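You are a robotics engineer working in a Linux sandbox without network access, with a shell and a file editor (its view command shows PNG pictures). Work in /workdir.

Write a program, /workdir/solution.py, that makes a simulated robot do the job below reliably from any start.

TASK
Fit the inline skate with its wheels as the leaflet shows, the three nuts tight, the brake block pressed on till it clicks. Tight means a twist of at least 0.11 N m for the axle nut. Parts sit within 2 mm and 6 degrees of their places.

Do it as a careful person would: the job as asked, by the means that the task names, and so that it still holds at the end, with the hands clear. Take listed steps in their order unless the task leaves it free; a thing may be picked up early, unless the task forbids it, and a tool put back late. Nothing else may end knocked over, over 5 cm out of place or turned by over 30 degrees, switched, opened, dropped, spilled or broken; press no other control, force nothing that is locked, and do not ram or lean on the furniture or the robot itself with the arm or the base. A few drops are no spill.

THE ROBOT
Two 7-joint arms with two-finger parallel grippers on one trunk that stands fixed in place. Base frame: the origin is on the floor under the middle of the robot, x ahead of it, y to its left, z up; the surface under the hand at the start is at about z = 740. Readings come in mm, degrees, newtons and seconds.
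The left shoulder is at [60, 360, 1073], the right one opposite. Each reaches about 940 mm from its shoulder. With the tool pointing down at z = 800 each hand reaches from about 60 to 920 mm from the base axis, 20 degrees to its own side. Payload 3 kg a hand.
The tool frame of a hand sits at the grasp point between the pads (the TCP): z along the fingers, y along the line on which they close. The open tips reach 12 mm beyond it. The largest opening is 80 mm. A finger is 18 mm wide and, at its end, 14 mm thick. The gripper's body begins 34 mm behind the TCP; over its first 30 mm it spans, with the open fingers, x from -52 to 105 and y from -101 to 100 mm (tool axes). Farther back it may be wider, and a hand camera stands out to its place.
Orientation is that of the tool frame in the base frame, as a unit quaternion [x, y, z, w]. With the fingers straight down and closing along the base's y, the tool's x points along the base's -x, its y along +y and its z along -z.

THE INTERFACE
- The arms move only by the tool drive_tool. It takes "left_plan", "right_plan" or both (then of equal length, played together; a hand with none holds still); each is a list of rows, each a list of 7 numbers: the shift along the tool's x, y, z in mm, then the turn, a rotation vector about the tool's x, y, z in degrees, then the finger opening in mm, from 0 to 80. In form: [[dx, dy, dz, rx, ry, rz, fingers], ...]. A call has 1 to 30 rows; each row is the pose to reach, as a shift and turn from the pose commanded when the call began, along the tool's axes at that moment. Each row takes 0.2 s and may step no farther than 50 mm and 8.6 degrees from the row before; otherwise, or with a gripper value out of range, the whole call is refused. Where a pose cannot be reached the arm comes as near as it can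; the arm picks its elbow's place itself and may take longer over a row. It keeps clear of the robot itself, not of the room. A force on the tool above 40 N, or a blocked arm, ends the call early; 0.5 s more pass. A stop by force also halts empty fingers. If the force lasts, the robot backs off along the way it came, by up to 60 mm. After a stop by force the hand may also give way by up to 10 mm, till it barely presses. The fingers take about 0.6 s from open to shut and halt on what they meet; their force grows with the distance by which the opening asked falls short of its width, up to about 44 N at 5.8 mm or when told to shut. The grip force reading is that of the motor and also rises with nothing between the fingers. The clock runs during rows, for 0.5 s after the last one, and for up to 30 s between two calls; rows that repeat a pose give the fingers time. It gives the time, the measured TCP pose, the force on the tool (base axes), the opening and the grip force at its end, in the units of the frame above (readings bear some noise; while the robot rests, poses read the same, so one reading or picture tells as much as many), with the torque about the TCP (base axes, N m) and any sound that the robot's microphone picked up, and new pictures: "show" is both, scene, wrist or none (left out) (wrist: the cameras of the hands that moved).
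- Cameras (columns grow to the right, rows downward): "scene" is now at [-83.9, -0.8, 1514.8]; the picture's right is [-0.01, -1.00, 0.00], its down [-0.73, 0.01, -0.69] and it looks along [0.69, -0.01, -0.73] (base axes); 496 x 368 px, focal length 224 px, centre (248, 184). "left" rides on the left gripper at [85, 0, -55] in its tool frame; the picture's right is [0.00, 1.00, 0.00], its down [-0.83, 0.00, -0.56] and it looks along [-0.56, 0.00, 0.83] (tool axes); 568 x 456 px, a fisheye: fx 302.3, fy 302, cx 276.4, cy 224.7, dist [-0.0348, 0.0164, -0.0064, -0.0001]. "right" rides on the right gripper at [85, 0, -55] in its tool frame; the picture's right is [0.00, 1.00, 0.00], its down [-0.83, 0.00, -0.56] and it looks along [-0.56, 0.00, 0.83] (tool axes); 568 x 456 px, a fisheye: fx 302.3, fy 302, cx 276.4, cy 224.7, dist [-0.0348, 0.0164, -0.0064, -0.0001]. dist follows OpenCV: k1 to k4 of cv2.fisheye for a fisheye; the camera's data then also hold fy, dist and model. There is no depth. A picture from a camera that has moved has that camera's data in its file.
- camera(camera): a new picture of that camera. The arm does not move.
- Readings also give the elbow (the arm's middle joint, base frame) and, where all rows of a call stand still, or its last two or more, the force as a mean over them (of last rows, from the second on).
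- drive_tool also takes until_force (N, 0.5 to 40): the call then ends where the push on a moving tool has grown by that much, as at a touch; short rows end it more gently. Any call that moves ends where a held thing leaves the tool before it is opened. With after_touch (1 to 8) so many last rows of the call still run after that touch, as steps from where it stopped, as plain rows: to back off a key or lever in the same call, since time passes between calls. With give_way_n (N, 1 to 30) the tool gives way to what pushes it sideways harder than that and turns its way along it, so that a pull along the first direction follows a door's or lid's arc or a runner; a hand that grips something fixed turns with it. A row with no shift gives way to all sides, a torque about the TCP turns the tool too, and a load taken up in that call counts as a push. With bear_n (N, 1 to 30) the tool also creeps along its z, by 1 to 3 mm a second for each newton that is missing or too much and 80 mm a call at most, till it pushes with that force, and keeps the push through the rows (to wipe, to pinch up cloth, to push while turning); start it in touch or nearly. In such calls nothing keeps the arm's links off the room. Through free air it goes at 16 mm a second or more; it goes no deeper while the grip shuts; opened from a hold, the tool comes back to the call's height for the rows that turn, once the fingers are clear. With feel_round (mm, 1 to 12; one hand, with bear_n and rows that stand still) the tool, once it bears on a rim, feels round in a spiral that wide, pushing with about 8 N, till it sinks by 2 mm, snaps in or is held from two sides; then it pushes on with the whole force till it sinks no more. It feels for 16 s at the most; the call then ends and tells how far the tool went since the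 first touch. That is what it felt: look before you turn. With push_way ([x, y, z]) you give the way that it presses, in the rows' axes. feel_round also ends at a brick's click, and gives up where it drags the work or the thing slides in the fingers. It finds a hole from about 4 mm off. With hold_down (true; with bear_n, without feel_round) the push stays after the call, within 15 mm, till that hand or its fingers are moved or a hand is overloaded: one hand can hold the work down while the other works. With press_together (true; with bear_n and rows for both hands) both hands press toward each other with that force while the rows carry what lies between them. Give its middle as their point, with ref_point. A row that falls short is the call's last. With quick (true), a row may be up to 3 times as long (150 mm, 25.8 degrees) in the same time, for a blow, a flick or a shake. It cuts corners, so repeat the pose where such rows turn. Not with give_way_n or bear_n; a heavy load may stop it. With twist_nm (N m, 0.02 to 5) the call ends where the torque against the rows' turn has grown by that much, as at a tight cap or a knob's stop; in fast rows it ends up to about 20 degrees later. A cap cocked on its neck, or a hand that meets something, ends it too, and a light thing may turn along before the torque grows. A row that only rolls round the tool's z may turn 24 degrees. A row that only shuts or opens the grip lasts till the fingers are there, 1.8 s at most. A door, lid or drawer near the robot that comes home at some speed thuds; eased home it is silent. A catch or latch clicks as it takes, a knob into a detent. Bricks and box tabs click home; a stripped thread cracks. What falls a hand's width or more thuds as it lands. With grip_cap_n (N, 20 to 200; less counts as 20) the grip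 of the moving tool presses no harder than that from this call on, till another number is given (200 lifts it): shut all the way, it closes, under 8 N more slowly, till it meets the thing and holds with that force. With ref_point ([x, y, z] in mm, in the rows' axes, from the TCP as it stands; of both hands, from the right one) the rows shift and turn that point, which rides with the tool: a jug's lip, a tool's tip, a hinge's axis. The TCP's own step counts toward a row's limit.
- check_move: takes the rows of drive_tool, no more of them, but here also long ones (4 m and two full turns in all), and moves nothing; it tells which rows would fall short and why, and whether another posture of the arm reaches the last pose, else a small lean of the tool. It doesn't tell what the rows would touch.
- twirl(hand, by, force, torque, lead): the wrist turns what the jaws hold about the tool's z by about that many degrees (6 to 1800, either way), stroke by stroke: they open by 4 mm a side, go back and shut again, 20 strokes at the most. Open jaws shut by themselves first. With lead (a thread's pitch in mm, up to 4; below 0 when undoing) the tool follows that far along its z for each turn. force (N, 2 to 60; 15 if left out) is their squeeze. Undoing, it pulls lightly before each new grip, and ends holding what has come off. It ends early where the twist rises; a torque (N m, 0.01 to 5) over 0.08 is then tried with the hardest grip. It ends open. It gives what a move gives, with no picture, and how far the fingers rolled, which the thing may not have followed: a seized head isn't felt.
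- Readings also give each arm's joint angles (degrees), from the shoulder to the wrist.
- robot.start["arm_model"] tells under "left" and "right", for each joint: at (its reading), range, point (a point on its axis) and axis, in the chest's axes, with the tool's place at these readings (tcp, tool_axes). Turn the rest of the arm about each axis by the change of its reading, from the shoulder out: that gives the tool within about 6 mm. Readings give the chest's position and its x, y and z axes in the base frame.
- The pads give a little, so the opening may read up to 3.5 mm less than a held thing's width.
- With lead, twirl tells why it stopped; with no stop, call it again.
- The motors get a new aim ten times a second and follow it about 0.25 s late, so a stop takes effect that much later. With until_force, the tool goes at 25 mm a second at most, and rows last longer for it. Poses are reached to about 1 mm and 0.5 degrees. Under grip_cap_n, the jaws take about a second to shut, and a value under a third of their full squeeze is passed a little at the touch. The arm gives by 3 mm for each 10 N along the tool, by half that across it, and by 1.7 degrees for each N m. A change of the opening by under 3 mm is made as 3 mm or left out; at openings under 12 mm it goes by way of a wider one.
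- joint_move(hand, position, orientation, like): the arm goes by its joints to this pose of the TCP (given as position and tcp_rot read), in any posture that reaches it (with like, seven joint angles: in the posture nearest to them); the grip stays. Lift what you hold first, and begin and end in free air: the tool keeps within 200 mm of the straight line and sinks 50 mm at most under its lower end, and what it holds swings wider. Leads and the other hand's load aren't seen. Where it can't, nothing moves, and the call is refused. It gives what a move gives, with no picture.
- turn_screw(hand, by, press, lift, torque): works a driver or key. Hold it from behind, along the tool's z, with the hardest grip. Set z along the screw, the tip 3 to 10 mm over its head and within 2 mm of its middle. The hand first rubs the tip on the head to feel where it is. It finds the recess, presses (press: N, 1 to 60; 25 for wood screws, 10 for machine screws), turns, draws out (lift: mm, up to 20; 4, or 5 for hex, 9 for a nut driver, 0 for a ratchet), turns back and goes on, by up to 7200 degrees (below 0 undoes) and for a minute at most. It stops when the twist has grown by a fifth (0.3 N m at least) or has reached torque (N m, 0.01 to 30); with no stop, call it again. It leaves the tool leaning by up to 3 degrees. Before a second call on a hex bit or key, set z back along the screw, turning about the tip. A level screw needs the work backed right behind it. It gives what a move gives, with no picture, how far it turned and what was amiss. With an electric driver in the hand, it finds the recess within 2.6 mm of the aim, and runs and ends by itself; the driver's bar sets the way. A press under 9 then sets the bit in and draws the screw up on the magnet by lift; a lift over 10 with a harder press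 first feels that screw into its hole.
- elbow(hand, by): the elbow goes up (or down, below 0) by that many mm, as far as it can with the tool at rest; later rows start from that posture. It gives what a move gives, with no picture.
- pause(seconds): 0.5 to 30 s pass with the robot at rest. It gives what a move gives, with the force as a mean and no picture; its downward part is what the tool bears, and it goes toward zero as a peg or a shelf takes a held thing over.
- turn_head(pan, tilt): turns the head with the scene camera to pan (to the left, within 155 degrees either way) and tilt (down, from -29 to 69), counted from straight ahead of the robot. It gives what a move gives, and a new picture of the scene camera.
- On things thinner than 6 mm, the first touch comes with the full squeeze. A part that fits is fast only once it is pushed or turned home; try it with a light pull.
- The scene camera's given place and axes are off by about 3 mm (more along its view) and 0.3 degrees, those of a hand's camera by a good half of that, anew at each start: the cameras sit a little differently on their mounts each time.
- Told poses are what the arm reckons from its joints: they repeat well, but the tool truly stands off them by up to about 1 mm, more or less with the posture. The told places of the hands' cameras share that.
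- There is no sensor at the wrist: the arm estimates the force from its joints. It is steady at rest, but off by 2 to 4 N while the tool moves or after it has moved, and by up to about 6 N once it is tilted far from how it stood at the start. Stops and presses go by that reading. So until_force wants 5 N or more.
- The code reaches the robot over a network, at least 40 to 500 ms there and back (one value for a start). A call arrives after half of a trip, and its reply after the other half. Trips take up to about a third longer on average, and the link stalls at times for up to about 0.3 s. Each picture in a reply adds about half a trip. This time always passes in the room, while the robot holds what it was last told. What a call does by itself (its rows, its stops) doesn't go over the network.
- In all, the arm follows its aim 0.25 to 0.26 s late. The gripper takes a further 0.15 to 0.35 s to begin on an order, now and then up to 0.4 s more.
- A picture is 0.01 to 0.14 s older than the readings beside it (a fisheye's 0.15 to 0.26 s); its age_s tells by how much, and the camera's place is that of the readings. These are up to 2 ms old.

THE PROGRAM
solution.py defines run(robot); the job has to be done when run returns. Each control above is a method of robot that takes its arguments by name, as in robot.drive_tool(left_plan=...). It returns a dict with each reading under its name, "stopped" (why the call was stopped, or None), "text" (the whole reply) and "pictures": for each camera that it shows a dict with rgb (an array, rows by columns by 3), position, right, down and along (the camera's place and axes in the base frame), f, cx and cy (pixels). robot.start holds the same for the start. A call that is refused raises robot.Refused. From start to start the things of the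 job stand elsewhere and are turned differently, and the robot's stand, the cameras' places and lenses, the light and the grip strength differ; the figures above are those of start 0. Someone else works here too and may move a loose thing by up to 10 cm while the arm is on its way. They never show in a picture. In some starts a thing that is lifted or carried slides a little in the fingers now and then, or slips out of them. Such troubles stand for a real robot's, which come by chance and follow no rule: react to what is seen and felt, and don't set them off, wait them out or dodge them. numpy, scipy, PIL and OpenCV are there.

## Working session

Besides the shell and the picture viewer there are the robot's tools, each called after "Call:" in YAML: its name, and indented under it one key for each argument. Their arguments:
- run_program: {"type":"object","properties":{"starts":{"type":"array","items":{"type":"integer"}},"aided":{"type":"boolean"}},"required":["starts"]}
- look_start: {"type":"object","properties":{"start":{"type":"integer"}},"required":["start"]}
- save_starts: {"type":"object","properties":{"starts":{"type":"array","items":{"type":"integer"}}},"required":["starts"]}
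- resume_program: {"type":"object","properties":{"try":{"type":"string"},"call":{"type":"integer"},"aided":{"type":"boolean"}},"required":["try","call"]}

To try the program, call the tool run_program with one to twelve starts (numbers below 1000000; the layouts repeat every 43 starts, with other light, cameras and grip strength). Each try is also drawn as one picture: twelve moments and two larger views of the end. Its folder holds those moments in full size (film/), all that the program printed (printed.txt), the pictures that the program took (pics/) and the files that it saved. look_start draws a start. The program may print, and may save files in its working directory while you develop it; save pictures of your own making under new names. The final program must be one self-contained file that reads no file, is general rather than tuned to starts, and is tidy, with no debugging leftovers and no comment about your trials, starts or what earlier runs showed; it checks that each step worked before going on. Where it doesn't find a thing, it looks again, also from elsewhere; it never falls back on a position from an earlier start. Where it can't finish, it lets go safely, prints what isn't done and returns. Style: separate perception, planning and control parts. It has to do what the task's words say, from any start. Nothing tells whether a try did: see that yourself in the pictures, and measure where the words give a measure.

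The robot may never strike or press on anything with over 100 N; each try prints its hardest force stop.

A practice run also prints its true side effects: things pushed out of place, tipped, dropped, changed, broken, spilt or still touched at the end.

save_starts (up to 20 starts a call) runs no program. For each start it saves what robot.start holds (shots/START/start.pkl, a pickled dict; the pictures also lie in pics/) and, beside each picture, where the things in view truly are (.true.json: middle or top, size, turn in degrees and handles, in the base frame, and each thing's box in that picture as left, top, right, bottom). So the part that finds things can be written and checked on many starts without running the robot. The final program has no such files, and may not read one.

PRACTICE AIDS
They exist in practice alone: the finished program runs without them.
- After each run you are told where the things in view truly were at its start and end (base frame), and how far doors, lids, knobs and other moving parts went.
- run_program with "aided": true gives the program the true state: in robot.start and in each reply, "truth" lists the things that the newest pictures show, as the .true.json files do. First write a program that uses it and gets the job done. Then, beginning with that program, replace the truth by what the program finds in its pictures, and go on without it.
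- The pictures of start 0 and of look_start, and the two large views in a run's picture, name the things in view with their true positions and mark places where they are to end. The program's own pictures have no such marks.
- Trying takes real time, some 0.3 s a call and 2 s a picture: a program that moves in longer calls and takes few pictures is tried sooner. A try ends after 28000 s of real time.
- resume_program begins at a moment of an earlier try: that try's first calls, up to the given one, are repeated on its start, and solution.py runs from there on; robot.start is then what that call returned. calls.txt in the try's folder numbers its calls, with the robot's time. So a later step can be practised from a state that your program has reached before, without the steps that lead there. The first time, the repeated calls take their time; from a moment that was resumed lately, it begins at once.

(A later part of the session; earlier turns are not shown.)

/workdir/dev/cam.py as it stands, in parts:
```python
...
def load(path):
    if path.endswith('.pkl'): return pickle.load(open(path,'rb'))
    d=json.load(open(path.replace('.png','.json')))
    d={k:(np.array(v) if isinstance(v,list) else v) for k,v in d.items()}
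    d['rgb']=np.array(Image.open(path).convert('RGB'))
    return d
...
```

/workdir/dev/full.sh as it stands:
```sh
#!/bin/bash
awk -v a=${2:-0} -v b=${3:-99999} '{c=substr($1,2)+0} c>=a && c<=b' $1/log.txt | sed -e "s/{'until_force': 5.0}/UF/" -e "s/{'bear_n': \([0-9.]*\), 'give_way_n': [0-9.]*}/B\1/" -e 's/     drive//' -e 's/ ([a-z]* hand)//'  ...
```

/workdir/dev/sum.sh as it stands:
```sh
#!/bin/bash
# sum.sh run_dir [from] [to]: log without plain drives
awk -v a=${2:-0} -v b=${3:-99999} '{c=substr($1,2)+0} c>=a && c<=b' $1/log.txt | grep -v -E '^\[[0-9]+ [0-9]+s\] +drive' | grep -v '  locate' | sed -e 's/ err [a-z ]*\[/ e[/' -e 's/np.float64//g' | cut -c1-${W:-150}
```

```bash
cd /workdir && cat src/c_view.py; cat dev/lib.py
```

```text
# ---------------------------------------------------------------------------------------------
# Perception
# ---------------------------------------------------------------------------------------------

EDGE_FLOOR = 2.0            # grey levels a pixel: weaker gradients count as grain
RUN_PIXELS = 7.0            # the length of one run of an outline
CLEAR_SUPPORT, FAINT_SUPPORT = 0.55, 0.36
LEVEL = 4.0                 # a part that leans by less counts as level
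SEARCH_AREA = (-100, 420, -520, 520)


class View:
    """One picture of a hand's camera, with the pose and the opening that the hand had."""

    def __init__(self, picture, tool, opening, mount):
        self.picture, self.tool, self.opening = picture, tool, opening
        self.camera = tool.compose(mount)
        self.focal = np.array([picture['f'], picture['fy']])
        self.centre = np.array([picture['cx'], picture['cy']])
        self.rgb = picture['rgb'].astype(np.float32)

    def remounted(self, mount):
        """The same picture, for a camera that sits on the hand as given."""
        view = copy(self)
        view.camera = self.tool.compose(mount)
        return view

    def carried_to(self, tool):
        """The same picture, as it would show a held part with the hand at another pose."""
        view = copy(self)
        view.tool, view.camera = tool, tool.compose(self.tool.relative(self.camera))
        return view

    def project(self, points):
        local = self.camera.to_local(points)
        across = np.maximum(np.hypot(local[..., 0], local[..., 1]), 1e-9)
        angle = np.arctan2(across, local[..., 2])
        k1, k2, k3, k4 = self.picture['dist']
        square = angle * angle
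        radius = angle * (1 + square * (k1 + square * (k2 + square * (k3 + square * k4))))
        return self.centre + self.focal * local[..., :2] * (radius / across)[..., None]

    @staticmethod
    def sample(image, pixels):
        """The values of an image at pixel places of any array shape."""
        flat = pixels.reshape(-1, 2).astype(np.float32)
        count = len(flat)
        padded = np.pad(flat, ((0, -count % 1024 + 1024), (0, 0))).reshape(-1, 1024, 2)
        values = cv2.remap(image, padded, None, cv2.INTER_LINEAR)
        return values.reshape(padded.shape[0] * 1024, -1)[:count].reshape(
            pixels.shape[:-1] + image.shape[2:])

    def sees(self, points):
        """Which points fall in the picture, clear of the hand itself."""
        return self.sample(self.open_sight, self.project(points)) > 0.99

    @cached_property
    def open_sight(self):
        rows, columns = self.rgb.shape[:2]
        mask = np.zeros((rows, columns), np.uint8)
        cv2.circle(mask, tuple(int(v) for v in self.centre), LENS_RADIUS, 1, -1)
        palm = PALM_ROW - PALM_BEND * (np.arange(columns) - self.centre[0]) ** 2
        mask[np.arange(rows)[:, None] > palm] = mask[:3] = mask[:, :3] = mask[:, -3:] = 0
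        for side in (-1, 1):
            corners = [self.project(self.tool.to_world(
                [(x, side * (self.opening / 2 + y), z) for x in (-half, half) for y in span]))
                for z, half, span in FINGER_SECTIONS]
            for lower, upper in zip(corners, corners[1:]):
                hull = cv2.convexHull(np.vstack([lower, upper]).round().astype(np.int32))
                cv2.fillConvexPoly(mask, hull, 0)
        return cv2.erode(mask, np.ones((3, 3), np.uint8)).astype(np.float32)

    @cached_property
    def slopes(self):
        """The gradients of brightness and of two colour differences, by their local strength."""
        red, green, blue = cv2.split(cv2.GaussianBlur(self.rgb, (0, 0), 0.7))
        channels = cv2.merge([(red + 2 * green + blue) / 4, 1.5 * (red - green), green - blue])
        along_u = cv2.Sobel(channels, cv2.CV_32F, 1, 0) / 8
        along_v = cv2.Sobel(channels, cv2.CV_32F, 0, 1) / 8
        energy = cv2.GaussianBlur((along_u ** 2 + along_v ** 2).sum(axis=2), (0, 0), 3.0)
        scale = 1 / np.sqrt(energy + EDGE_FLOOR ** 2)[..., None]
        return along_u * scale, along_v * scale

    @cached_property
    def tints(self):
        """Redness, yellowness and brightness of each pixel, as logarithms against the bare board."""
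        smooth = cv2.GaussianBlur(self.rgb, (0, 0), 0.7)
        red, green, blue = np.log(smooth + 6).transpose(2, 0, 1)
        tints = np.dstack([red - green, green - blue, green])
        exposed = (smooth[..., 0] < 247) | (smooth[..., 1] < 175)
        below = at_height(self.tool.position, TABLE_HEIGHT) + grid((-150, 150, -150, 150), 6.0)
        pixels = self.project(below[self.sees(below) & (below[..., 0] > TABLE_FRONT)])
        samples = self.sample(np.where(exposed[..., None], tints, 0.0), pixels)
        wood = samples[(np.abs(samples - WOOD_TINT) < WOOD_SPREAD).all(axis=1)]
        reference = np.median(wood, axis=0) if len(wood) > 60 else WOOD_TINT
        return np.where(exposed[..., None], tints - reference, 0.0).astype(np.float32)

    def colour_match(self, kind):
        return kind.colour(*self.tints.transpose(2, 0, 1)).astype(np.float32)

    def edge_strength(self, pixels, normals):
        """How strongly runs of pixels (last but one axis) lie on an edge with these normals."""
        along_u, along_v = (self.sample(slope, pixels) for slope in self.slopes)
        across = along_u * normals[..., :1] + along_v * normals[..., 1:]
        return np.linalg.norm(across.mean(axis=-2), axis=-1)


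class HeadView(View):
    """One picture of the head's camera."""

    def __init__(self, picture):
        axes = np.column_stack([picture['right'], picture['down'], picture['along']])
        camera = Pose(np.array(picture['position'], float), Rotation.from_matrix(axes))
        super().__init__({'fy': picture['f'], **picture}, camera, 0.0, Pose(vec()))
        self.open_sight = np.ones(self.rgb.shape[:2], np.float32)

    def project(self, points):
        local = self.camera.to_local(points)
        return self.centre + self.focal * local[..., :2] / local[..., 2:]


def hidden_by_drums(points, eye, drums):
    """Which points are hidden from the eye by the drums of a shape, all in the shape's frame."""
    way = eye - points
    rise = np.where(np.abs(way[..., 2]) < 1e-6, 1e-6, way[..., 2])
    nearest = -(points[..., :2] * way[..., :2]).sum(-1) / ((way[..., :2] ** 2).sum(-1) + 1e-9)
    hidden = np.zeros(points.shape[:-1], bool)
    for radius, bottom, top in drums:
        ends = np.sort([(z - points[..., 2]) / rise for z in (bottom + 0.1, top - 0.1)], axis=0)
        first, last = np.maximum(ends[0], 0.0), np.minimum(ends[1], 1.0)
        closest = points + way * np.clip(nearest, first, np.maximum(first, last))[..., None]
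        hidden |= (first < last) & (np.hypot(closest[..., 0], closest[..., 1]) < radius - 0.1)
    return hidden


def outline(shape, eye, run):
    """The edges of a shape that show from the eye, cut into runs of four points."""
    bearing = np.arctan2(eye[1], eye[0])
    curves = []
    for radius, z, *offset in shape.rings:
        count = 4 * int(np.clip(2 * np.pi * radius / run, 8, 40))
        angle = bearing + (np.arange(count) + 0.5) * 2 * np.pi / count
        ring = np.column_stack([radius * np.cos(angle), radius * np.sin(angle), np.full(count, z)])
        curves.append(ring + vec(*offset))
    lines = list(shape.lines)
    for radius, bottom, top in shape.drums:
        if top - bottom > 3 and np.hypot(*eye[:2]) > 2 * radius:
            for side in (-1, 1):
                angle = bearing + side * np.arccos(radius / np.hypot(*eye[:2]))
                foot = radius * vec(np.cos(angle), np.sin(angle))
                lines.append((foot + UP * (bottom + 0.5), foot + UP * (top - 0.5)))
    for start, end in np.array(lines, float):
        way = (end - start) / np.linalg.norm(end - start)
        seen = np.linalg.norm(np.cross(end - start, eye - start)) / np.linalg.norm(eye - start)
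        count = 4 * int(np.clip(round(seen / run), 1, 24))
        curves.append(np.linspace(start + 0.2 * way, end - 0.2 * way, count))
    runs = np.vstack(curves).reshape(-1, 4, 3)
    return runs[~hidden_by_drums(runs, eye, shape.drums + shape.covers).any(axis=1)]


class Trace:
    """The outline that a shape would have in one view."""

    def __init__(self, view, shape, pose):
        eye = pose.to_local(view.camera.position)
        runs = outline(shape, eye, RUN_PIXELS * np.linalg.norm(eye) / view.focal[0])
        self.view = view
        self.runs = runs[view.sees(pose.to_world(runs)).all(axis=1)]
        tangents = np.gradient(view.project(pose.to_world(self.runs)), axis=1)
        normals = np.stack([-tangents[..., 1], tangents[..., 0]], axis=-1)
        self.normals = normals / (np.linalg.norm(normals, axis=-1, keepdims=True) + 1e-9)

    def pixels(self, pose):
        return self.view.project(pose.to_world(self.runs))

    def scores(self, pose, shifts):
        """The summed edge strength for each shift of the pose."""
        pixels = self.view.project(pose.to_world(self.runs) + shifts[:, None, None])
        return self.view.edge_strength(pixels, self.normals).sum(axis=1)

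    def offsets(self, pose):
        """For each run: how many pixels beside it the nearest edge lies, and how clear that is."""
        steps = np.arange(-2.5, 2.6, 0.5)
        pixels = self.pixels(pose) + steps[:, None, None, None] * self.normals
        profile = self.view.edge_strength(pixels, self.normals)
        before, middle, after = profile[:-2], profile[1:-1], profile[2:]
        peaks = np.where((middle > before) & (middle >= after), middle, 0.0)
        best = np.argmax(peaks * np.exp(-steps[1:-1, None] ** 2 / 6), axis=0), np.arange(len(self.runs))
        bend = np.minimum(before[best] - 2 * middle[best] + after[best], -1e-6)
        between = np.clip((before[best] - after[best]) / (2 * bend), -0.5, 0.5)
        return steps[1:-1][best[0]] + 0.5 * between, np.clip((peaks[best] - 0.25) / 0.5, 0.0, 1.0)


@dataclass(frozen=True)
class Fit:
    """A pose found in pictures."""
    pose: Pose
    support: float = 0.0    # the share of the outline that lies on edges
    runs: int = 0           # how many runs of outline were in sight


def nudged(pose, change):
    """A pose shifted along, and then turned about, the base's axes."""
    return Pose(pose.position + change[:3], Rotation.from_rotvec(change[3:], degrees=True) * pose.rotation)


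def best_shift(views, shape, pose, reach, rise=0.0):
    """The pose within reach sideways and within rise in height whose outline meets most edges."""
    traces = [Trace(view, shape, pose) for view in views]
    step = max(0.5, 1.6 * min(np.linalg.norm(view.camera.position - pose.position) / view.focal[0]
                              for view in views))
    level, upright = (np.arange(-round(span / step), round(span / step) + 1) * step for span in (reach, rise))
    shifts = np.stack(np.meshgrid(level, level, upright), axis=-1).reshape(-1, 3)
    shifts = shifts[np.hypot(shifts[:, 0], shifts[:, 1]) <= reach + step / 2]
    scores = sum(trace.scores(pose, shifts) for trace in traces)
    return pose.shifted(shifts[np.argmax(scores)])


def refine(views, shape, pose, freedom):
    """Draws a shape's outline onto the nearest edges in all views.

    freedom tells how far the pose may well be off: three shifts and three turns.
    """
    freedom = np.maximum(np.array(freedom, float), 1e-6)
    change = np.zeros(6)
    for width in (1.2, 0.8, 0.6, 0.6):
        current = nudged(pose, change)
        traces = [trace for trace in (Trace(view, shape, current) for view in views) if len(trace.runs)]
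        if not traces:
            return Fit(pose)
        offsets, clarity = (np.concatenate(values) for values in zip(*(t.offsets(current) for t in traces)))
        slopes = np.column_stack([np.concatenate([
            ((t.pixels(nudged(pose, change + 0.1 * unit)) - t.pixels(current)) * t.normals).sum(-1).mean(-1)
            for t in traces]) / 0.1 for unit in np.eye(6)])
        step = np.zeros(6)
        for _ in range(4):
            misses = offsets - slopes @ step
            weights = clarity / (1 + (misses / width) ** 2) ** 2
            normal = slopes.T @ (slopes * weights[:, None]) + np.diag(freedom ** -2)
            step = np.linalg.solve(normal, slopes.T @ (weights * offsets) - change / freedom ** 2)
        change += step
    support = np.sum(clarity * np.exp(-(misses / 0.9) ** 2)) / max(len(misses), 12)
    return Fit(nudged(pose, change), float(support), len(misses))


def locate(views, shape, guess, reach, rise=0.0, tilt=0.0, spin=0.0):
    """Finds a shape near a guess of its pose."""
    start = best_shift(views, shape, guess, reach, rise)
    return refine(views, shape, start, (3.0, 3.0, min(rise, 3.0), tilt, tilt, spin))
import sys,glob,os,pickle,time; sys.path.insert(0,'/workdir/dev')
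import cam
from copy import copy
from functools import cached_property
from clean import *
np.set_printoptions(suppress=True,precision=2,linewidth=200)
PP={0:(495,10),1:(495,10),2:(545,-140),3:(595,-40),4:(495,-40),5:(595,10),6:(545,10),7:(645,-40),8:(495,-90),9:(495,10),10:(595,-90),15:(545,-40),11:(495,-90),19:(495,-90),12:(495,-40),16:(495,-40),17:(495,-40),13:(595,10),18:(545,10),14:(495,-140)}
def V(path,mount=None,width=None):
    p=pickle.load(open(path+'.pkl','rb'))
    v=View(p,Pose(np.array(p['tcp']),Rotation.from_quat(p['quat'])),width or p.get('width',80),mount or CAMERA_MOUNT); return v
def draw(view,shape,pose,half=50,s=5,gam=0.7,mask=True):
    c=view.project(pose.position+UP*np.mean([r[1] for r in shape.rings])); o=c-half
    M=np.array([[s,0,-o[0]*s],[0,s,-o[1]*s]],float)
    im=cv2.warpAffine(cam.gam(view.picture['rgb'],gam),M,(2*half*s,2*half*s),flags=cv2.INTER_CUBIC)
    if mask:
        m=cv2.warpAffine(view.open_sight,M,(2*half*s,2*half*s)); e=cv2.morphologyEx((m>.5).astype(np.uint8),cv2.MORPH_GRADIENT,np.ones((2,2),np.uint8)); im[e>0]=(255,0,255)
    t=Trace(view,shape,pose)
    if len(t.runs):
      off,cl=t.offsets(pose)
      for r,a,b in zip(t.pixels(pose),off,cl):
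        for q in r[1:3]: cv2.circle(im,tuple(((q-o)*s).round().astype(int).tolist()),1,(0,255,0) if abs(a)<.8 and b>.3 else (0,80,255),-1)
    return im
M={k:Pose(a,Rotation.from_quat(b)) for k,(a,b) in pickle.load(open('/workdir/dev/mounts.pkl','rb')).items()}
def meanscore(data,sh):
    tot=n=0
    for vs,pose in data:
        for v in vs:
            t=Trace(v,sh,pose)
            if len(t.runs): tot+=t.scores(pose,np.zeros((1,3)))[0]; n+=len(t.runs)
    return tot/max(n,1)
def tune(mk,x,data,freedom,rounds=3,steps=(0.6,0.3,0.15)):
    x=dict(x)
    for st in steps[:rounds]:
        data=[(vs,refine(vs,mk(**x),p,freedom).pose) for vs,p in data]
        for k in x:
            c=[(meanscore(data,mk(**dict(x,**{k:x[k]+st*j}))),j) for j in (-2,-1,0,1,2)]
            x[k]=round(x[k]+st*max(c)[1],2)
    fits=[refine(vs,mk(**x),p,freedom) for vs,p in data]
    print(x,np.array([f.support for f in fits])); return x,fits
import json
from PIL import Image
def _up(t): return Pose(np.array(t[0]), Rotation.from_quat(t[1]))
def run_views(d):
    out={}
    for call,side,tool,opening,mount in pickle.load(open(f'/workdir/runs/{d}/views.pkl','rb')): out[call]=(side,tool,opening,mount)
    return out
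def RV(d,call):
    side,tool,opening,mount=run_views(d)[call]
    fs=sorted((x for x in glob.glob(f'/workdir/runs/{d}/pics/*.png') if not os.path.basename(x).startswith('000_') and 'scene' not in os.path.basename(x)),key=lambda x:int(os.path.basename(x).split('_')[0]))
    f=fs[list(run_views(d)).index(call)]
    return View(cam.load(f),_up(tool),opening,_up(mount))
def states(d): return pickle.load(open(f'/workdir/runs/{d}/states.pkl','rb'))
STEPS = {s.name: s for s in (LOWER_BEARING, SPACER_STEP, WHEEL_STEP, UPPER_BEARING, PLATE_STEP, WASHER_STEP, NUT_STEP, BLOCK_STEP)}
KINDS = {s.kind.name: s.kind for s in STEPS.values()}
def site_of(st):
    s=Site(_up(st['kit'])); s.things=[Thing(KINDS[k],_up(p)) for k,p in st['things']]
    for p,(tip,done) in zip(s.axles+[s.stud],st['posts']): p.tip,p.done=_up(tip),[STEPS[n] for n in done]
    if 'leaflet' in st: s.leaflet,s.leaflet_play=_up(st['leaflet'][0]),st['leaflet'][1]
    return s
def V0(path):
    p=pickle.load(open(path+'.pkl','rb')); c=Pose(np.array(p['position']),Rotation.from_matrix(cam.axes(p).T))
    return View(p,c.compose(CAMERA_MOUNT.relative(Pose(vec()))),80,CAMERA_MOUNT)
```

```bash
cd /workdir && grep -E "measure_post|=====|PRINT" runs/035_start27/log.txt | sed -e 's/real.*//' | cut -c1-120 | head -32; echo; grep -E "measure_post|=====|PRINT" runs/035_start21/log.txt | sed -e 's/real.*//' | cut -c1-120 | head -40
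```

```text
[43 65s] ===== lower bearing middle axle 
[48 77s] measure_post middle axle views 2 reach 4 sup 0.65 tip [101.6 -10.   81.7] 
[70 116s] ===== lower bearing toe axle 
[74 119s] measure_post toe axle views 2 reach 4 sup 0.63 tip [102.1 -90.5  81.1] 
[99 161s] ===== lower bearing heel axle 
[103 164s] measure_post heel axle views 2 reach 4 sup 0.68 tip [101.7  69.1  81.1] 
[129 204s] ===== spacer middle axle 
[133 207s] measure_post middle axle views 2 reach 4 sup 0.67 tip [101.7 -10.6  82.3] 
[153 238s] ===== spacer toe axle 
[157 242s] measure_post toe axle views 2 reach 4 sup 0.61 tip [102.6 -91.1  81.3] 
[173 266s] PRINT Trying again, as the spacer slipped out of the left hand
[192 290s] measure_post toe axle views 2 reach 4 sup 0.67 tip [102.  -90.8  81.9] 
[215 328s] ===== spacer heel axle 
[219 332s] measure_post heel axle views 2 reach 4 sup 0.71 tip [101.8  69.7  81.7] 
[294 433s] ===== wheel middle axle 
[300 443s] measure_post middle axle views 2 reach 4 sup 0.47 tip [102.7 -11.8  81.3] 
[329 495s] ===== wheel toe axle 
[333 498s] measure_post toe axle views 2 reach 4 sup 0.60 tip [102.5 -91.1  82.6] 
[364 548s] ===== wheel heel axle 
[368 551s] measure_post heel axle views 2 reach 4 sup 0.59 tip [102.9  68.6  80.9] 
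[407 619s] ===== upper bearing middle axle 
[413 630s] measure_post middle axle views 2 reach 4 sup 0.60 tip [101.6  -9.9  82.7] 
[437 668s] ===== upper bearing toe axle 
[441 671s] measure_post toe axle views 2 reach 4 sup 0.59 tip [102.3 -90.7  82.5] 
[465 709s] ===== upper bearing heel axle 
[469 713s] measure_post heel axle views 2 reach 4 sup 0.48 tip [101.8  69.4  81.8] 
[493 747s] ===== plate middle axle 
[511 771s] measure_post middle axle views 2 reach 4 sup 0.69 tip [103.6 -11.5  81.4] 
[511 771s] measure_post toe axle views 2 reach 4 sup 0.63 tip [102.8 -91.5  82.5] 
[511 771s] measure_post heel axle views 2 reach 4 sup 0.53 tip [104.   68.7  81.4] 
[524 795s] ===== washer middle axle 
[530 806s] measure_post middle axle views 2 reach 4 sup 0.25 tip [103.6 -11.5  81.4] 

[68 147s] ===== lower bearing middle axle 
[73 169s] measure_post middle axle views 2 reach 4 sup 0.72 tip [103.1  -8.9  80.6] 
[96 210s] ===== lower bearing toe axle 
[100 213s] measure_post toe axle views 2 reach 4 sup 0.71 tip [104.2 -88.8  80.4] 
[148 302s] ===== lower bearing heel axle 
[154 313s] measure_post heel axle views 2 reach 4 sup 0.67 tip [102.6  71.1  82.1] 
[178 354s] ===== spacer middle axle 
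[184 365s] measure_post middle axle views 2 reach 4 sup 0.78 tip [103.7  -8.9  80.8] 
[228 438s] ===== spacer toe axle 
[232 442s] measure_post toe axle views 2 reach 4 sup 0.75 tip [104.2 -88.9  81. ] 
[265 496s] PRINT Trying again, as the spacer slipped out of the right hand
[282 512s] measure_post toe axle views 2 reach 4 sup 0.79 tip [104.2 -89.   80.7] 
[309 556s] ===== spacer heel axle 
[315 568s] measure_post heel axle views 2 reach 4 sup 0.70 tip [102.9  70.7  82.4] 
[337 602s] ===== wheel middle axle 
[343 613s] measure_post middle axle views 2 reach 4 sup 0.67 tip [103.6  -9.   81.1] 
[371 662s] ===== wheel toe axle 
[375 665s] measure_post toe axle views 2 reach 4 sup 0.60 tip [104.4 -88.9  80.4] 
[422 747s] ===== wheel heel axle 
[426 750s] measure_post heel axle views 2 reach 4 sup 0.63 tip [103.1  70.9  80.8] 
[469 824s] ===== upper bearing middle axle 
[473 827s] measure_post middle axle views 2 reach 4 sup 0.69 tip [103.8  -9.   81.5] 
[522 913s] ===== upper bearing toe axle 
[526 917s] measure_post toe axle views 2 reach 4 sup 0.60 tip [104.5 -89.1  81.2] 
[570 991s] ===== upper bearing heel axle 
[577 1003s] measure_post heel axle views 2 reach 4 sup 0.51 tip [103.6  70.7  81.7] 
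[598 1038s] ===== plate middle axle 
[618 1067s] measure_post middle axle views 2 reach 4 sup 0.57 tip [104.5  -8.7  80.5] 
[618 1067s] measure_post toe axle views 2 reach 4 sup 0.54 tip [105.1 -88.5  80.3] 
[618 1067s] measure_post heel axle views 2 reach 4 sup 0.47 tip [103.6  71.2  80.5] 
[635 1099s] ===== washer middle axle 
[639 1102s] measure_post middle axle views 2 reach 4 sup 0.19 tip [104.5  -8.7  80.5] 
[641 1104s] measure_post middle axle views 3 reach 8 sup 0.23 tip [104.5  -8.7  80.5] 
[643 1106s] measure_post middle axle views 4 reach 12 sup 0.46 tip [ 94.6 -17.   79.9] 
[687 1177s] measure_post middle axle views 2 reach 4 sup 0.55 tip [ 94.  -16.6  80.5] 
[693 1186s] ===== washer toe axle 
[697 1189s] measure_post toe axle views 2 reach 4 sup 0.26 tip [105.1 -88.5  80.3] 
[699 1191s] measure_post toe axle views 3 reach 8 sup 0.27 tip [105.1 -88.5  80.3] 
[701 1193s] measure_post toe axle views 4 reach 12 sup 0.51 tip [ 95.7 -97.   79.9] 
[758 1280s] measure_post toe axle views 2 reach 4 sup 0.57 tip [ 95.3 -97.   80.4] 
```

```bash
cd /workdir && W=185 dev/full.sh runs/035_start27 500 526; echo; W=185 dev/full.sh runs/035_start21 610 637
```

```text
[500 759s] r 4  [495.5  34.5 790.3] h89.8 t7.1 w 46.1 F [-2. -1.  4.] e14  
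[501 760s] r 2  [495.5  34.4 790.3] h89.8 t7.2 w 46.1 F [-2. -1.  4.] e14  
[502 763s] r 10 UF [495.6  34.2 773.2] h89.8 t7.2 w 46.1 F [-1.  0.  3.] e14  
[503 765s] r 2  [495.6  34.1 773.2] h89.8 t7.2 w 30.9 F [-1.  0.  2.] e14  
[504 767s] r 5  [495.1  34.5 813.4] h89.8 t7.1 w 30.9 F [-1. -1.  3.] e14  
[505 767s]   locate reach 2.5 [ 1.8  0.5 51.3] tilt 0.2 sup 0.77 n 54  moved [-0.1  0.7 -0.7]
[505 767s] check_load views 1 load [24.04 -0.    9.49] tilt 0.2 yaw -0.3 w 30.9  
[505 767s] pick plate right ok=True h90 t7 open 46 exact True rel 0 cost 15.9 
[506 768s] r 5  [550.9  -4.5 880.8] h89.8 t7.1 w 30.9 F [-3.  0.  0.] e12  
[508 770s] r 4  [550.9  49.8 879.8] h89.8 t7.1 w 30.9 F [-1. -2.  3.] e14  
[510 771s] r 4  [551.5 105.4 879.6] h89.9 t7.1 w 30.9 F [ 0. -2.  3.] e16  
[511 771s] measure_post middle axle views 2 reach 4 sup 0.69 tip [103.6 -11.5  81.4] 
[511 771s] measure_post toe axle views 2 reach 4 sup 0.63 tip [102.8 -91.5  82.5] 
[511 771s] measure_post heel axle views 2 reach 4 sup 0.53 tip [104.   68.7  81.4] 
[511 771s]   locate reach 2.5 [ 58.2  71.2 117.7] tilt 0.6 sup 0.79 n 165  moved [-0.1 -0.1  0.2]
[511 771s] check_load views 3 load [24.19  0.04  9.26] tilt 0.6 yaw -0.2 w 30.9  
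[512 773s] r 4  [597.2  23.2 848.4] h89.8 t7.1 w 30.9 F [-2. -1.  2.] e16  
[513 774s] r 3  [597.2  22.4 848.8] h89.7 t6.6 w 30.9 F [-1. -0.  1.] e15  
[514 776s] r 3  [597.   22.9 848.5] h89.9 t7.1 w 30.9 F [-0. -0.  3.] e15  
[515 778s] r 10 UF [596.7  22.9 828.1] h89.8 t7.2 w 30.9 F [-2. -0.  5.] e16 row 10: TOUCH 
[516 780s] r 8 B10 [596.8  23.2 827.7] h89.8 t7.2 w 30.9 F [-2. -1.  9.] e16  
[517 782s] r 5 B4.0 [596.6  23.1 829. ] h89.8 t7.2 w 30.9 F [-3. -1.  3.] e16  
[517 782s] try_on plate ok=True height -14.5 (seat -16.5) 
[518 783s] r 2  [596.7  23.1 829.1] h89.8 t7.2 w 36.9 F [-3. -1.  4.] e16  
[519 784s] r 2  [596.7  23.1 838.6] h89.8 t7.2 w 36.9 F [ 0. -0.  1.] e16  
[520 788s] r 15  [601.   -1.  840.9] h-0.1 t0.6 w 11.4 F [6. 5. 1.] e5  
[521 789s] r 2  [597.5  -3.2 839.8] h-0.3 t0.3 w 11.7 F [ 6. -2.  5.] e5  
[522 790s] r 3  [598.4  -1.4 838.3] h0.2 t0.2 w 11.7 F [ 5. -2.  3.] e5  
[523 794s] r 23 {'until_force': 30.0} [598.7  -1.3 830.9] h0.1 t0.1 w 11.9 F [-2. -2.  1.] e5 row 20: TOUCH 
[523 794s] proud plate -0.7 
[524 795s] r 2  [598.6  -1.7 835.4] h0.1 t0.2 w 11.9 F [-0. -1.  1.] e5  
[524 795s] ===== washer middle axle real 23 min
[525 796s] r 2  [598.8  -1.5 859.6] h0.2 t0.2 w 11.9 F [-2. -1.  2.] e5  
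[526 801s] r 15  [ 432.5 -480.3  999.3] h0.2 t0.3 w 79.6 F [-2.  0.  1.] e5  

[610 1060s] r 2  [645.5 -64.4 773.2] h90.3 t7.1 w 30.9 F [ 0. -0.  1.] e14  
[611 1062s] r 5  [645. -64. 814.] h90.2 t7.1 w 30.9 F [ 0. -0. -2.] e14  
[612 1062s]   locate reach 2.5 [ 3.   1.9 51.5] tilt 0.3 sup 0.82 n 55  moved [ 0.1  0.6 -0.3]
[612 1062s] check_load views 1 load [24.37 -0.01  9.48] tilt 0.3 yaw 0.2 w 30.9  
[612 1062s] pick plate right ok=True h90 t7 open 46 exact True rel 0 cost 10.1 
[613 1064s] r 5  [ 701.9 -105.5  879.5] h90.2 t7.1 w 30.9 F [-1. -1. -2.] e14  
[615 1066s] r 4  [702.3 -50.5 879.7] h90.2 t7.1 w 30.9 F [-0.  0. -1.] e15  
[617 1067s] r 4  [702.2   4.7 879.6] h90.2 t7.1 w 30.9 F [ 0. -2. -1.] e16  
[618 1067s] measure_post middle axle views 2 reach 4 sup 0.57 tip [104.5  -8.7  80.5] 
[618 1067s] measure_post toe axle views 2 reach 4 sup 0.54 tip [105.1 -88.5  80.3] 
[618 1067s] measure_post heel axle views 2 reach 4 sup 0.47 tip [103.6  71.2  80.5] 
[618 1067s]   locate reach 2.5 [ 59.6  71.1 117.1] tilt 0.6 sup 0.78 n 165  moved [-0.   0.1 -0. ]
[618 1067s] check_load views 3 load [24.3 -0.   9.5] tilt 0.6 yaw 0.2 w 30.9  
[619 1069s] r 4  [746.5 -76.1 848.5] h90.2 t7.1 w 30.9 F [ 1.  0. -1.] e16  
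[620 1071s] r 3  [746.2 -75.6 847.4] h90.2 t6.6 w 30.9 F [ 1.  0. -1.] e17  
[621 1072s] r 3  [746.8 -75.3 848.4] h90.2 t7.1 w 30.9 F [-0.  0. -1.] e16  
[622 1075s] r 10 UF [746.3 -75.4 827.8] h90.2 t7.1 w 30.9 F [-0.  0.  2.] e17 row 10: TOUCH 
[623 1077s] r 8 B10 [746.5 -75.1 827.3] h90.1 t7.1 w 30.9 F [-3. -1.  9.] e16  
[624 1079s] r 8 B10 [746.5 -75.2 827.4] h90.1 t7.1 w 30.9 F [-3. -0.  9.] e16  
[625 1081s] r 5 B4.0 [746.2 -75.7 827.9] h90.2 t7.1 w 30.9 F [-0.  2.  3.] e17  
[625 1081s] try_on plate ok=True height -15.0 (seat -16.5) 
[626 1082s] r 2  [745.7 -75.3 826.7] h90.2 t7.1 w 37.2 F [-2.  1.  2.] e17  
[627 1083s] r 2  [745.9 -75.9 836.6] h90.2 t7.1 w 37.1 F [-0.  1. -1.] e16  
[628 1087s] r 15  [749.5 -96.8 837.7] h-0.6 t0.3 w 11.1 F [ 8.  7. -2.] e3  
[629 1088s] r 2  [ 748.2 -101.1  838.1] h-0.6 t0.4 w 11.4 F [10.  6. -1.] e3  
[630 1089s] r 3  [ 748.1 -101.1  837.9] h-0.2 t0.3 w 11.7 F [10.  3.  0.] e3  
[631 1090s] r 3  [ 748.2 -100.7  837.7] h-0.7 t0.2 w 11.7 F [9. 2. 1.] e3  
[632 1092s] r 3  [ 747.9 -100.5  837.4] h-0.3 t0.1 w 11.7 F [9. 0. 0.] e3  
[633 1093s] r 3  [748.  -99.8 837.1] h-0.3 t0.1 w 11.7 F [12.  0. -0.] e3  
[634 1098s] r 23 {'until_force': 30.0} [749.2 -99.9 830.7] h-0.5 t0.0 w 12.1 F [1. 0. 3.] e3 row 22: TOUCH 
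[634 1098s] proud plate -0.4 
[635 1099s] r 2  [748.9 -99.8 834.9] h-0.3 t0.1 w 12.1 F [ 1.  0. -1.] e3  
[635 1099s] ===== washer middle axle real 32 min
[636 1101s] r 5  [767.4 -62.1 878.7] h-0.3 t0.2 w 12.1 F [-0. -1. -1.] e3  
```

```bash
cd /workdir && grep -n "===== nut\|PRINT" runs/035_start21/log.txt | cut -c1-100; n=$(grep "===== nut heel" runs/035_start21/log.txt | sed -e 's/\[\([0-9]*\) .*/\1/'); m=$(grep "PRINT Trying again, as the left arm" runs/035_start21/log.txt | head -1 | sed -e 's/\[\([0-9]*\) .*/\1/'); W=150 dev/full.sh runs/035_start21 $((m-14)) $((m+16)) | grep -v locate
```

```text
290:[265 496s] PRINT Trying again, as the spacer slipped out of the right hand
891:[819 1372s] ===== nut middle axle real 43 min
968:[888 1543s] ===== nut toe axle real 53 min
1021:[937 1695s] ===== nut heel axle real 63 min
1229:[1133 2173s] PRINT Trying again, as the left arm does not get to its place
1255:[1159 2212s] PRINT Trying again, as the left arm does not get to its place
1282:[1186 2253s] PRINT Trying again, as the left arm does not get to its place
1309:[1213 2293s] PRINT Trying again, as the left arm does not get to its place
1335:[1239 2331s] PRINT Trying again, as the left arm does not get to its place
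1364:[1268 2374s] PRINT Trying again, as the left arm does not get to its place
1378:[1282 2398s] PRINT Stopped, as the nut does not go onto the heel axle.
1381:[1284 2404s] PRINT Not done: nut on the heel axle, brake block on the brake stud.
[1119 2155s] l 9 UF [737.8 -28.  846.1] h-0.5 t0.1 w 21.1 F [0. 0. 3.] e15 row 7: TOUCH 
[1119 2155s] try_on nut ok=True height 1.8 (seat -4.7) 
[1120 2156s] l 2  [737.8 -28.  846.2] h-0.5 t0.1 w 26.0 F [-0.  0.  2.] e15  
[1121 2158s] l 2  [737.8 -28.  846.2] h-0.5 t0.1 w 29.1 F [-0.  0.  2.] e15  
[1122 2159s] l 2  [737.8 -28.  846.2] h-0.5 t0.1 w 29.1 F [-0.  0.  2.] e15  
[1123 2162s] l 23  [737.6 -28.2 846.3] h110.4 t0.2 w 29.1 F [-2. -1.  0.] e78  
[1124 2164s] l 24  [737.5 -28.4 846.3] h110.4 t0.2 w 29.1 F [-2. -0. -0.] e85  
[1125 2165s] l 24  [737.6 -28.3 846.4] h110.4 t0.2 w 29.1 F [-2. -0. -0.] e85  
[1126 2166s] l 24  [737.6 -28.3 846.3] h110.4 t0.2 w 29.1 F [-2. -0. -0.] e85  
[1127 2167s] l 24  [737.6 -28.3 846.4] h110.4 t0.2 w 29.1 F [-2. -0. -0.] e85  
[1128 2168s] l 24  [737.6 -28.3 846.4] h110.4 t0.2 w 29.1 F [-1. -0. -0.] e85  
[1129 2169s] l 24  [737.6 -28.3 846.3] h110.4 t0.2 w 29.1 F [-2. -0. -0.] e85  
[1130 2170s] l 24  [737.6 -28.3 846.3] h110.4 t0.2 w 29.1 F [-2. -0. -0.] e85  
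[1131 2171s] l 24  [737.6 -28.3 846.3] h110.4 t0.2 w 29.1 F [-2. -0. -0.] e85  
[1132 2172s] l 2  [737.6 -28.4 846.3] h110.4 t0.2 w 29.1 F [-1. -0. -0.] e85  
[1133 2173s] l 15  [737.6 -28.3 846.3] h110.4 t0.2 w 29.1 F [-1. -0. -0.] e85  
[1133 2173s] PRINT Trying again, as the left arm does not get to its place
[1134 2174s] l 2  [737.5 -28.3 864.9] h110.4 t0.2 w 29.1 F [-2. -0. -1.] e84  
[1135 2175s] l 2  [737.4 -28.1 876.3] h110.4 t0.2 w 29.1 F [-1.  2. -0.] e83  
[1136 2179s] l 13  [735.1  14.7 879. ] h30.6 t0.1 w 40.0 F [-1.  0.  1.] e82  
[1137 2182s] l 15  [428.7 480.  997.9] h0.1 t0.4 w 40.0 F [-0.  0. -0.] e68  
[1138 2185s]     elbow l 0 {'by': 300} [429.2 479.5 998. ] h0.0 t0.5 w 40.0 F [0. 2. 0.] e13  
[1139 2189s] l 16  [757.6  10.1 878.8] h-0.5 t0.2 w 40.0 F [-2.  0.  1.] e40  
[1140 2190s]     elbow l 0 {'by': 300} [757.9  10.3 879. ] h-0.3 t0.2 w 40.0 F [-2. -0.  1.] e27  
[1142 2192s] l 4  [743.9 -58.3 879.4] h-0.3 t0.1 w 40.0 F [-1. -1.  0.] e28  
[1143 2194s]     elbow l 0 {'by': 300} [743.7 -58.4 878.9] h-0.3 t0.0 w 40.0 F [-1.  0. -0.] e10  
[1145 2195s] l 4  [766.3 -17.7 884.5] h-0.3 t0.1 w 40.0 F [-1.  0.  1.] e10  
[1146 2195s] find_on_post 1.8421866588756757 
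[1147 2197s] l 2  [737.4 -28.6 884.8] h-0.5 t0.1 w 28.1 F [-0. -1.  1.] e8  
[1148 2198s] l 2  [737.4 -28.3 845.9] h-0.5 t0.2 w 28.1 F [-1. -0.  1.] e9  
[1149 2202s] l 24  [737.8 -28.4 846.6] h110.8 t0.1 w 28.1 F [ 0. -1.  0.] e89  
```

```bash
cd /workdir && W=140 dev/sum.sh runs/035_start21 937 1120 | grep -v recognise | head -50; sed -n '/^\[1123 /,/^\[1125 /p' runs/035_start21/log.txt | cut -c1-220; sed -n 1123,1126p runs/035_start21/calls.txt | cut -c1-400
```

```text
[937 1695s] ===== nut heel axle real 63 min
[942 1704s] measure_post heel axle views 2 reach 4 sup 0.56 tip [93.8 62.8 81.3] 
[951 1724s] detect nut wanted 1: [] (15.2s cpu)
[960 1752s] detect nut wanted 1: [([343.2, 246.5, -1.2], 90)] (11.0s cpu)
[968 1775s] detect nut wanted 1: [([160.9, 525.1, 0.5], 106)] (3.3s cpu)
[974 1785s] detect nut wanted 1: [] (9.3s cpu)
[982 1803s] detect nut wanted 1: [([295.9, 40.8, 12.3], 141)] (2.9s cpu)
[989 1816s] detect nut wanted 1: [] (11.8s cpu)
[998 1841s] detect nut wanted 1: [([295.6, 40.4, 12.3], 138)] (6.2s cpu)
[1005 1858s] detect nut wanted 1: [] (14.5s cpu)
[1014 1885s] detect nut wanted 1: [([-64.0, 322.8, -0.3], 98)] (12.0s cpu)
[1024 1914s] detect nut wanted 1: [] (16.9s cpu)
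[1032 1938s] detect nut wanted 1: [([350.5, 244.9, -0.5], 84)] (12.0s cpu)
[1042 1970s] detect nut wanted 1: [([161.1, 521.5, 0.6], 107)] (7.9s cpu)
[1048 1985s] detect nut wanted 1: [] (7.2s cpu)
[1056 2001s] detect nut wanted 1: [] (11.3s cpu)
[1064 2023s] detect nut wanted 1: [] (3.6s cpu)
[1073 2038s] detect nut wanted 1: [([-56.2, -316.1, -0.5], 84)] (10.1s cpu)
[1083 2077s] detect nut wanted 1: [([-61.2, -337.1, -4.0], 0)] (13.6s cpu)
[1097 2116s] check_load views 1 load [-0.91 -0.01  5.41] tilt 22.6 yaw 149.3 w 21.2  
[1097 2116s] pick nut right ok=True h0 t0 open 36 exact False rel -23 cost 25.1 
[1097 2116s] plan_set_down [-23.8 110.   14.2] h-0 t23 
[1114 2147s] check_load views 1 load [ 0.02 -0.24  9.96] tilt 0.0 yaw 151.0 w 21.1  
[1114 2147s] pick nut left ok=True h-0 t0 open 36 exact True rel 0 cost 0.1 
[1119 2155s] try_on nut ok=True height 1.8 (seat -4.7) 
[1123 2162s]     drive l 23  [737.6 -28.2 846.3] h110.4 t0.2 w 29.1 F [-2. -1.  0.] e78  
[1124 2164s]     drive l 24  [737.5 -28.4 846.3] h110.4 t0.2 w 29.1 F [-2. -0. -0.] e85  
[1125 2165s]     drive l 24  [737.6 -28.3 846.4] h110.4 t0.2 w 29.1 F [-2. -0. -0.] e85  
1123 2162.4 s drive_tool
1124 2163.7 s drive_tool
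1125 2164.7 s drive_tool
1126 2165.8 s drive_tool
```

```bash
cd /workdir && ls shots | head -3; python3 - <<'E'
import pickle,glob
s=pickle.load(open(sorted(glob.glob('/workdir/shots/*/start.pkl'))[0],'rb'))
for side in ('left','right'):
    m=s['arm_model'][side]
    js=m['joints'] if isinstance(m,dict) and 'joints' in m else m
    print(side,[j['range'] for j in js])
E
for r in runs/035_start*; do echo -n "$r "; grep -E "drive . 2[3-6]  " $r/log.txt | grep -E " w 2[01]\.[0-9] " | awk '{for(i=1;i<=NF;i++) if($i ~ /^e[0-9]+$/) {e=substr($i,2)+0; if(e>m[$4]) m[$4]=e; n[$4]++}} END{for(k in n) printf "%s n=%d max e=%d; ",k,n[k],m[k]; print ""}'; done; cat runs/035_start21/printed.txt | head; ls runs/035_start21
```

```text
0
1
10
runs/035_start20 r n=26 max e=6; 
runs/035_start21 r n=18 max e=7; 
runs/035_start22 
runs/035_start23 r n=26 max e=4; 
runs/035_start24 r n=26 max e=8; 
runs/035_start25 r n=26 max e=5; 
runs/035_start26 r n=27 max e=4; 
runs/035_start27 r n=27 max e=9; 
runs/035_start28 r n=26 max e=4; 
runs/035_start29 r n=26 max e=6; 
runs/035_start30 r n=26 max e=4; 
runs/035_start31 r n=27 max e=4; 
Trying again, as the spacer slipped out of the right hand
Trying again, as the left arm does not get to its place
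Trying again, as the left arm does not get to its place
Trying again, as the left arm does not get to its place
Trying again, as the left arm does not get to its place
Trying again, as the left arm does not get to its place
Trying again, as the left arm does not get to its place
Stopped, as the nut does not go onto the heel axle.
Not done: nut on the heel axle, brake block on the brake stud.
calls 1284 robot time 2404.0 real min 75.3
calls.txt
film
film.png
log.txt
pics
printed.txt
solution.py
states.pkl
views.pklTraceback (most recent call last):
  File "<stdin>", line 6, in <module>
TypeError: string indices must be integers, not 'str'
```

```bash
cd /workdir && python3 - <<'E'
import pickle,glob
s=pickle.load(open(sorted(glob.glob('/workdir/shots/*/start.pkl'))[0],'rb'))
print(str(s['arm_model'])[:1500])
E
grep -l -E "twirl l" runs/*/log.txt | head
```

```text
{'left': {'at': [8.21, -22.87, 4.06, 133.59, 1.67, 69.29, 11.34], 'range': [[-164.0, 164.0], [-99.0, 99.0], [-164.0, 164.0], [6.0, 174.0], [-164.0, 164.0], [-33.0, 179.0], [-209.0, 119.0]], 'point': [[60.0, 360.0, 0.0], [60.0, 360.0, 0.0], [-61.5, 377.5, 291.2], [12.7, 360.9, 323.1], [392.9, 282.1, 264.1], [392.9, 282.1, 264.1], [479.0, 264.8, 157.0]], 'axis': [[0.0, 0.0, -1.0], [0.1429, 0.9897, 0.0], [0.3846, -0.0555, -0.9214], [0.2071, 0.9779, 0.0275], [-0.9167, 0.1841, 0.3546], [0.1971, 0.9804, 0.0003], [0.0009, -0.0005, 1.0]], 'slides': [False, False, False, False, False, False, False], 'tcp': [479.0, 264.8, 57.0], 'tool_axes': [[-1.0, 0.0004, 0.0009], [0.0004, 1.0, 0.0005], [-0.0009, 0.0005, -1.0]]}, 'right': {'at': [12.94, 13.51, 4.46, 100.31, -1.14, 66.18, 17.72], 'range': [[-164.0, 164.0], [-99.0, 99.0], [-164.0, 164.0], [6.0, 174.0], [-164.0, 164.0], [-33.0, 179.0], [-209.0, 119.0]], 'point': [[60.0,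 -360.0, 0.0], [60.0, -360.0, 0.0], [132.0, -343.5, 307.3], [208.5, -319.3, 288.0], [575.3, -203.7, 208.7], [575.3, -203.7, 208.7], [659.2, -176.8, 101.7]], 'axis': [[0.0, 0.0, 1.0], [-0.224, 0.9746, 0.0], [0.2277, 0.0523, 0.9723], [-0.297, 0.9547, 0.0182], [0.8716, 0.2788, -0.4032], [-0.3047, 0.9525, 0.0], [0.0007, 0.0002, -1.0]], 'slides': [False, False, False, False, False, False, False], 'tcp': [659.3, -176.8, 1.7], 'tool_axes': [[-1.0, -0.0004, -0.0007], [-0.0004, 1.0, 0.0002], [0.0007, 0.0002, -1.0]]}}
```

```bash
cd /workdir && W=130 dev/sum.sh runs/035_start21 0 68 | grep -E "nut|detect" | head -24;  W=130 dev/sum.sh runs/035_start21 1065 1097 | head -20; grep -h "twirl r" runs/035*/log.txt | grep -o " h-\?[0-9]*" | tr -d ' h' | sort -n | awk 'NR==1{a=$1} {b=$1} END{print "headings after twirl",a,b,NR}'; grep -c "twirl r" runs/035*/log.txt | cut -d: -f2 | tr '\n' ' '
```

```text
[43 69s] detect wheel wanted 3: [([261.4, -221.8, 11.5], 0), ([156.5, -331.4, 11.5], 0), ([146.1, -445.3, 14.2], 34)] (5.2s cpu)
[43 69s] recognise nut views 3 [  99.6 -241.9    7.2] tilt 0.0 sup 0.81 n 76  
[43 69s] recognise nut views 2 [  19.9 -290.8    7.5] tilt 0.0 sup 0.75 n 50  
[43 69s] recognise nut views 2 [ -51.1 -333.    -2.2] tilt 26.7 sup 0.72 n 52  (2.5s cpu)
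[43 69s] recognise nut views 2 [ -86.2 -200.9    0.7] tilt 101.4 sup 0.00 n 0  (2.3s cpu)
[43 69s] recognise nut views 3 [ 108.5 -447.4    3.8] tilt 92.7 sup 0.00 n 0  (4.9s cpu)
[43 69s] recognise nut views 3 [ 187.4 -446.4    3.7] tilt 21.9 sup 0.28 n 73  (4.8s cpu)
[43 69s] detect nut wanted 3: [([99.6, -241.9, 8.0], 0), ([19.9, -290.8, 8.0], 0)] (15.8s cpu)
[43 69s] detect brake block wanted 1: [([20.6, -381.9, 12.5], 0)] 
[51 99s] recognise nut views 2 [ -50.7 -333.2   -2.3] tilt 26.3 sup 0.72 n 52  (2.1s cpu)
[51 99s] recognise nut views 2 [ -85.1 -200.9    4.6] tilt 102.0 sup 0.00 n 0  (2.0s cpu)
[51 99s] recognise nut views 3 [ 108.5 -447.4    4.1] tilt 87.5 sup 0.00 n 0  (4.8s cpu)
[51 99s] recognise nut views 3 [ 189.8 -446.7   -2.8] tilt 108.8 sup 0.00 n 0  (4.8s cpu)
[51 99s] detect nut wanted 1: [] (14.4s cpu)
[59 124s] recognise nut views 2 [ -51.3 -333.1   -2.7] tilt 25.9 sup 0.68 n 51  (2.5s cpu)
[59 124s] recognise nut views 3 [ 244.9 -100.4   10.4] tilt 35.0 sup 0.33 n 81  (3.0s cpu)
[59 124s] recognise nut views 3 [ 116.5 -448.8   -8.7] tilt 96.1 sup 0.36 n 84  (4.0s cpu)
[59 124s] detect nut wanted 1: [] (10.2s cpu)
[68 147s] recognise nut views 3 [312.9  43.5  -2.7] tilt 138.7 sup 0.52 n 73  (2.2s cpu)
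[68 147s] recognise nut views 3 [222.6 448.1   4.5] tilt 106.5 sup 0.50 n 80  (3.9s cpu)
[68 147s] recognise nut views 3 [266.1 450.2   5. ] tilt 21.1 sup 0.34 n 72  (3.2s cpu)
[68 147s] recognise nut views 3 [164.3 520.7  -5.9] tilt 97.6 sup 0.43 n 86  (3.5s cpu)
[68 147s] detect nut wanted 1: [([312.9, 43.5, 1.1], 139)] (13.5s cpu)
[1073 2038s] recognise nut views 2 [ -54.4 -358.7    1.9] tilt 85.6 sup 0.44 n 58  (2.2s cpu)
[1073 2038s] recognise nut views 2 [ -56.2 -316.1   -4.7] tilt 84.1 sup 0.39 n 60  (2.6s cpu)
[1073 2038s] recognise nut views 2 [ -56.9 -271.8   -6.5] tilt 95.4 sup 0.00 n 0  (2.5s cpu)
[1073 2038s] recognise nut views 2 [ -85.1 -201.1    4.6] tilt 101.8 sup 0.00 n 0  (2.1s cpu)
[1073 2038s] detect nut wanted 1: [([-56.2, -316.1, -0.5], 84)] (10.1s cpu)
[1077 2053s] recognise nut views 2 [ -51.7 -315.7   -3.3] tilt 151.4 sup 0.00 n 0  (17.9s cpu)
[1083 2077s] recognise nut views 3 [ -61.2 -337.1   -4.6] tilt 0.0 sup 0.52 n 76  
[1083 2077s] recognise nut views 3 [-103.1  -79.8   -4.5] tilt 90.1 sup 0.00 n 0  (3.1s cpu)
[1083 2077s] recognise nut views 3 [ -64.7 -275.4    5.2] tilt 90.2 sup 0.00 n 0  (4.8s cpu)
[1083 2077s] recognise nut views 3 [ -61.4 -377.7    0.7] tilt 91.5 sup 0.00 n 0  (4.7s cpu)
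[1083 2077s] detect nut wanted 1: [([-61.2, -337.1, -4.0], 0)] (13.6s cpu)
[1087 2094s] recognise nut views 2 [ -58.  -337.2   -2.6] tilt 22.6 sup 0.66 n 82  (7.1s cpu)
[1097 2116s] check_load views 1 load [-0.91 -0.01  5.41] tilt 22.6 yaw 149.3 w 21.2  
[1097 2116s] pick nut right ok=True h0 t0 open 36 exact False rel -23 cost 25.1 
[1097 2116s] plan_set_down [-23.8 110.   14.2] h-0 t23 
headings after twirl -63 107 34
3 2 0 3 3 3 3 3 3 4 3 4 
```

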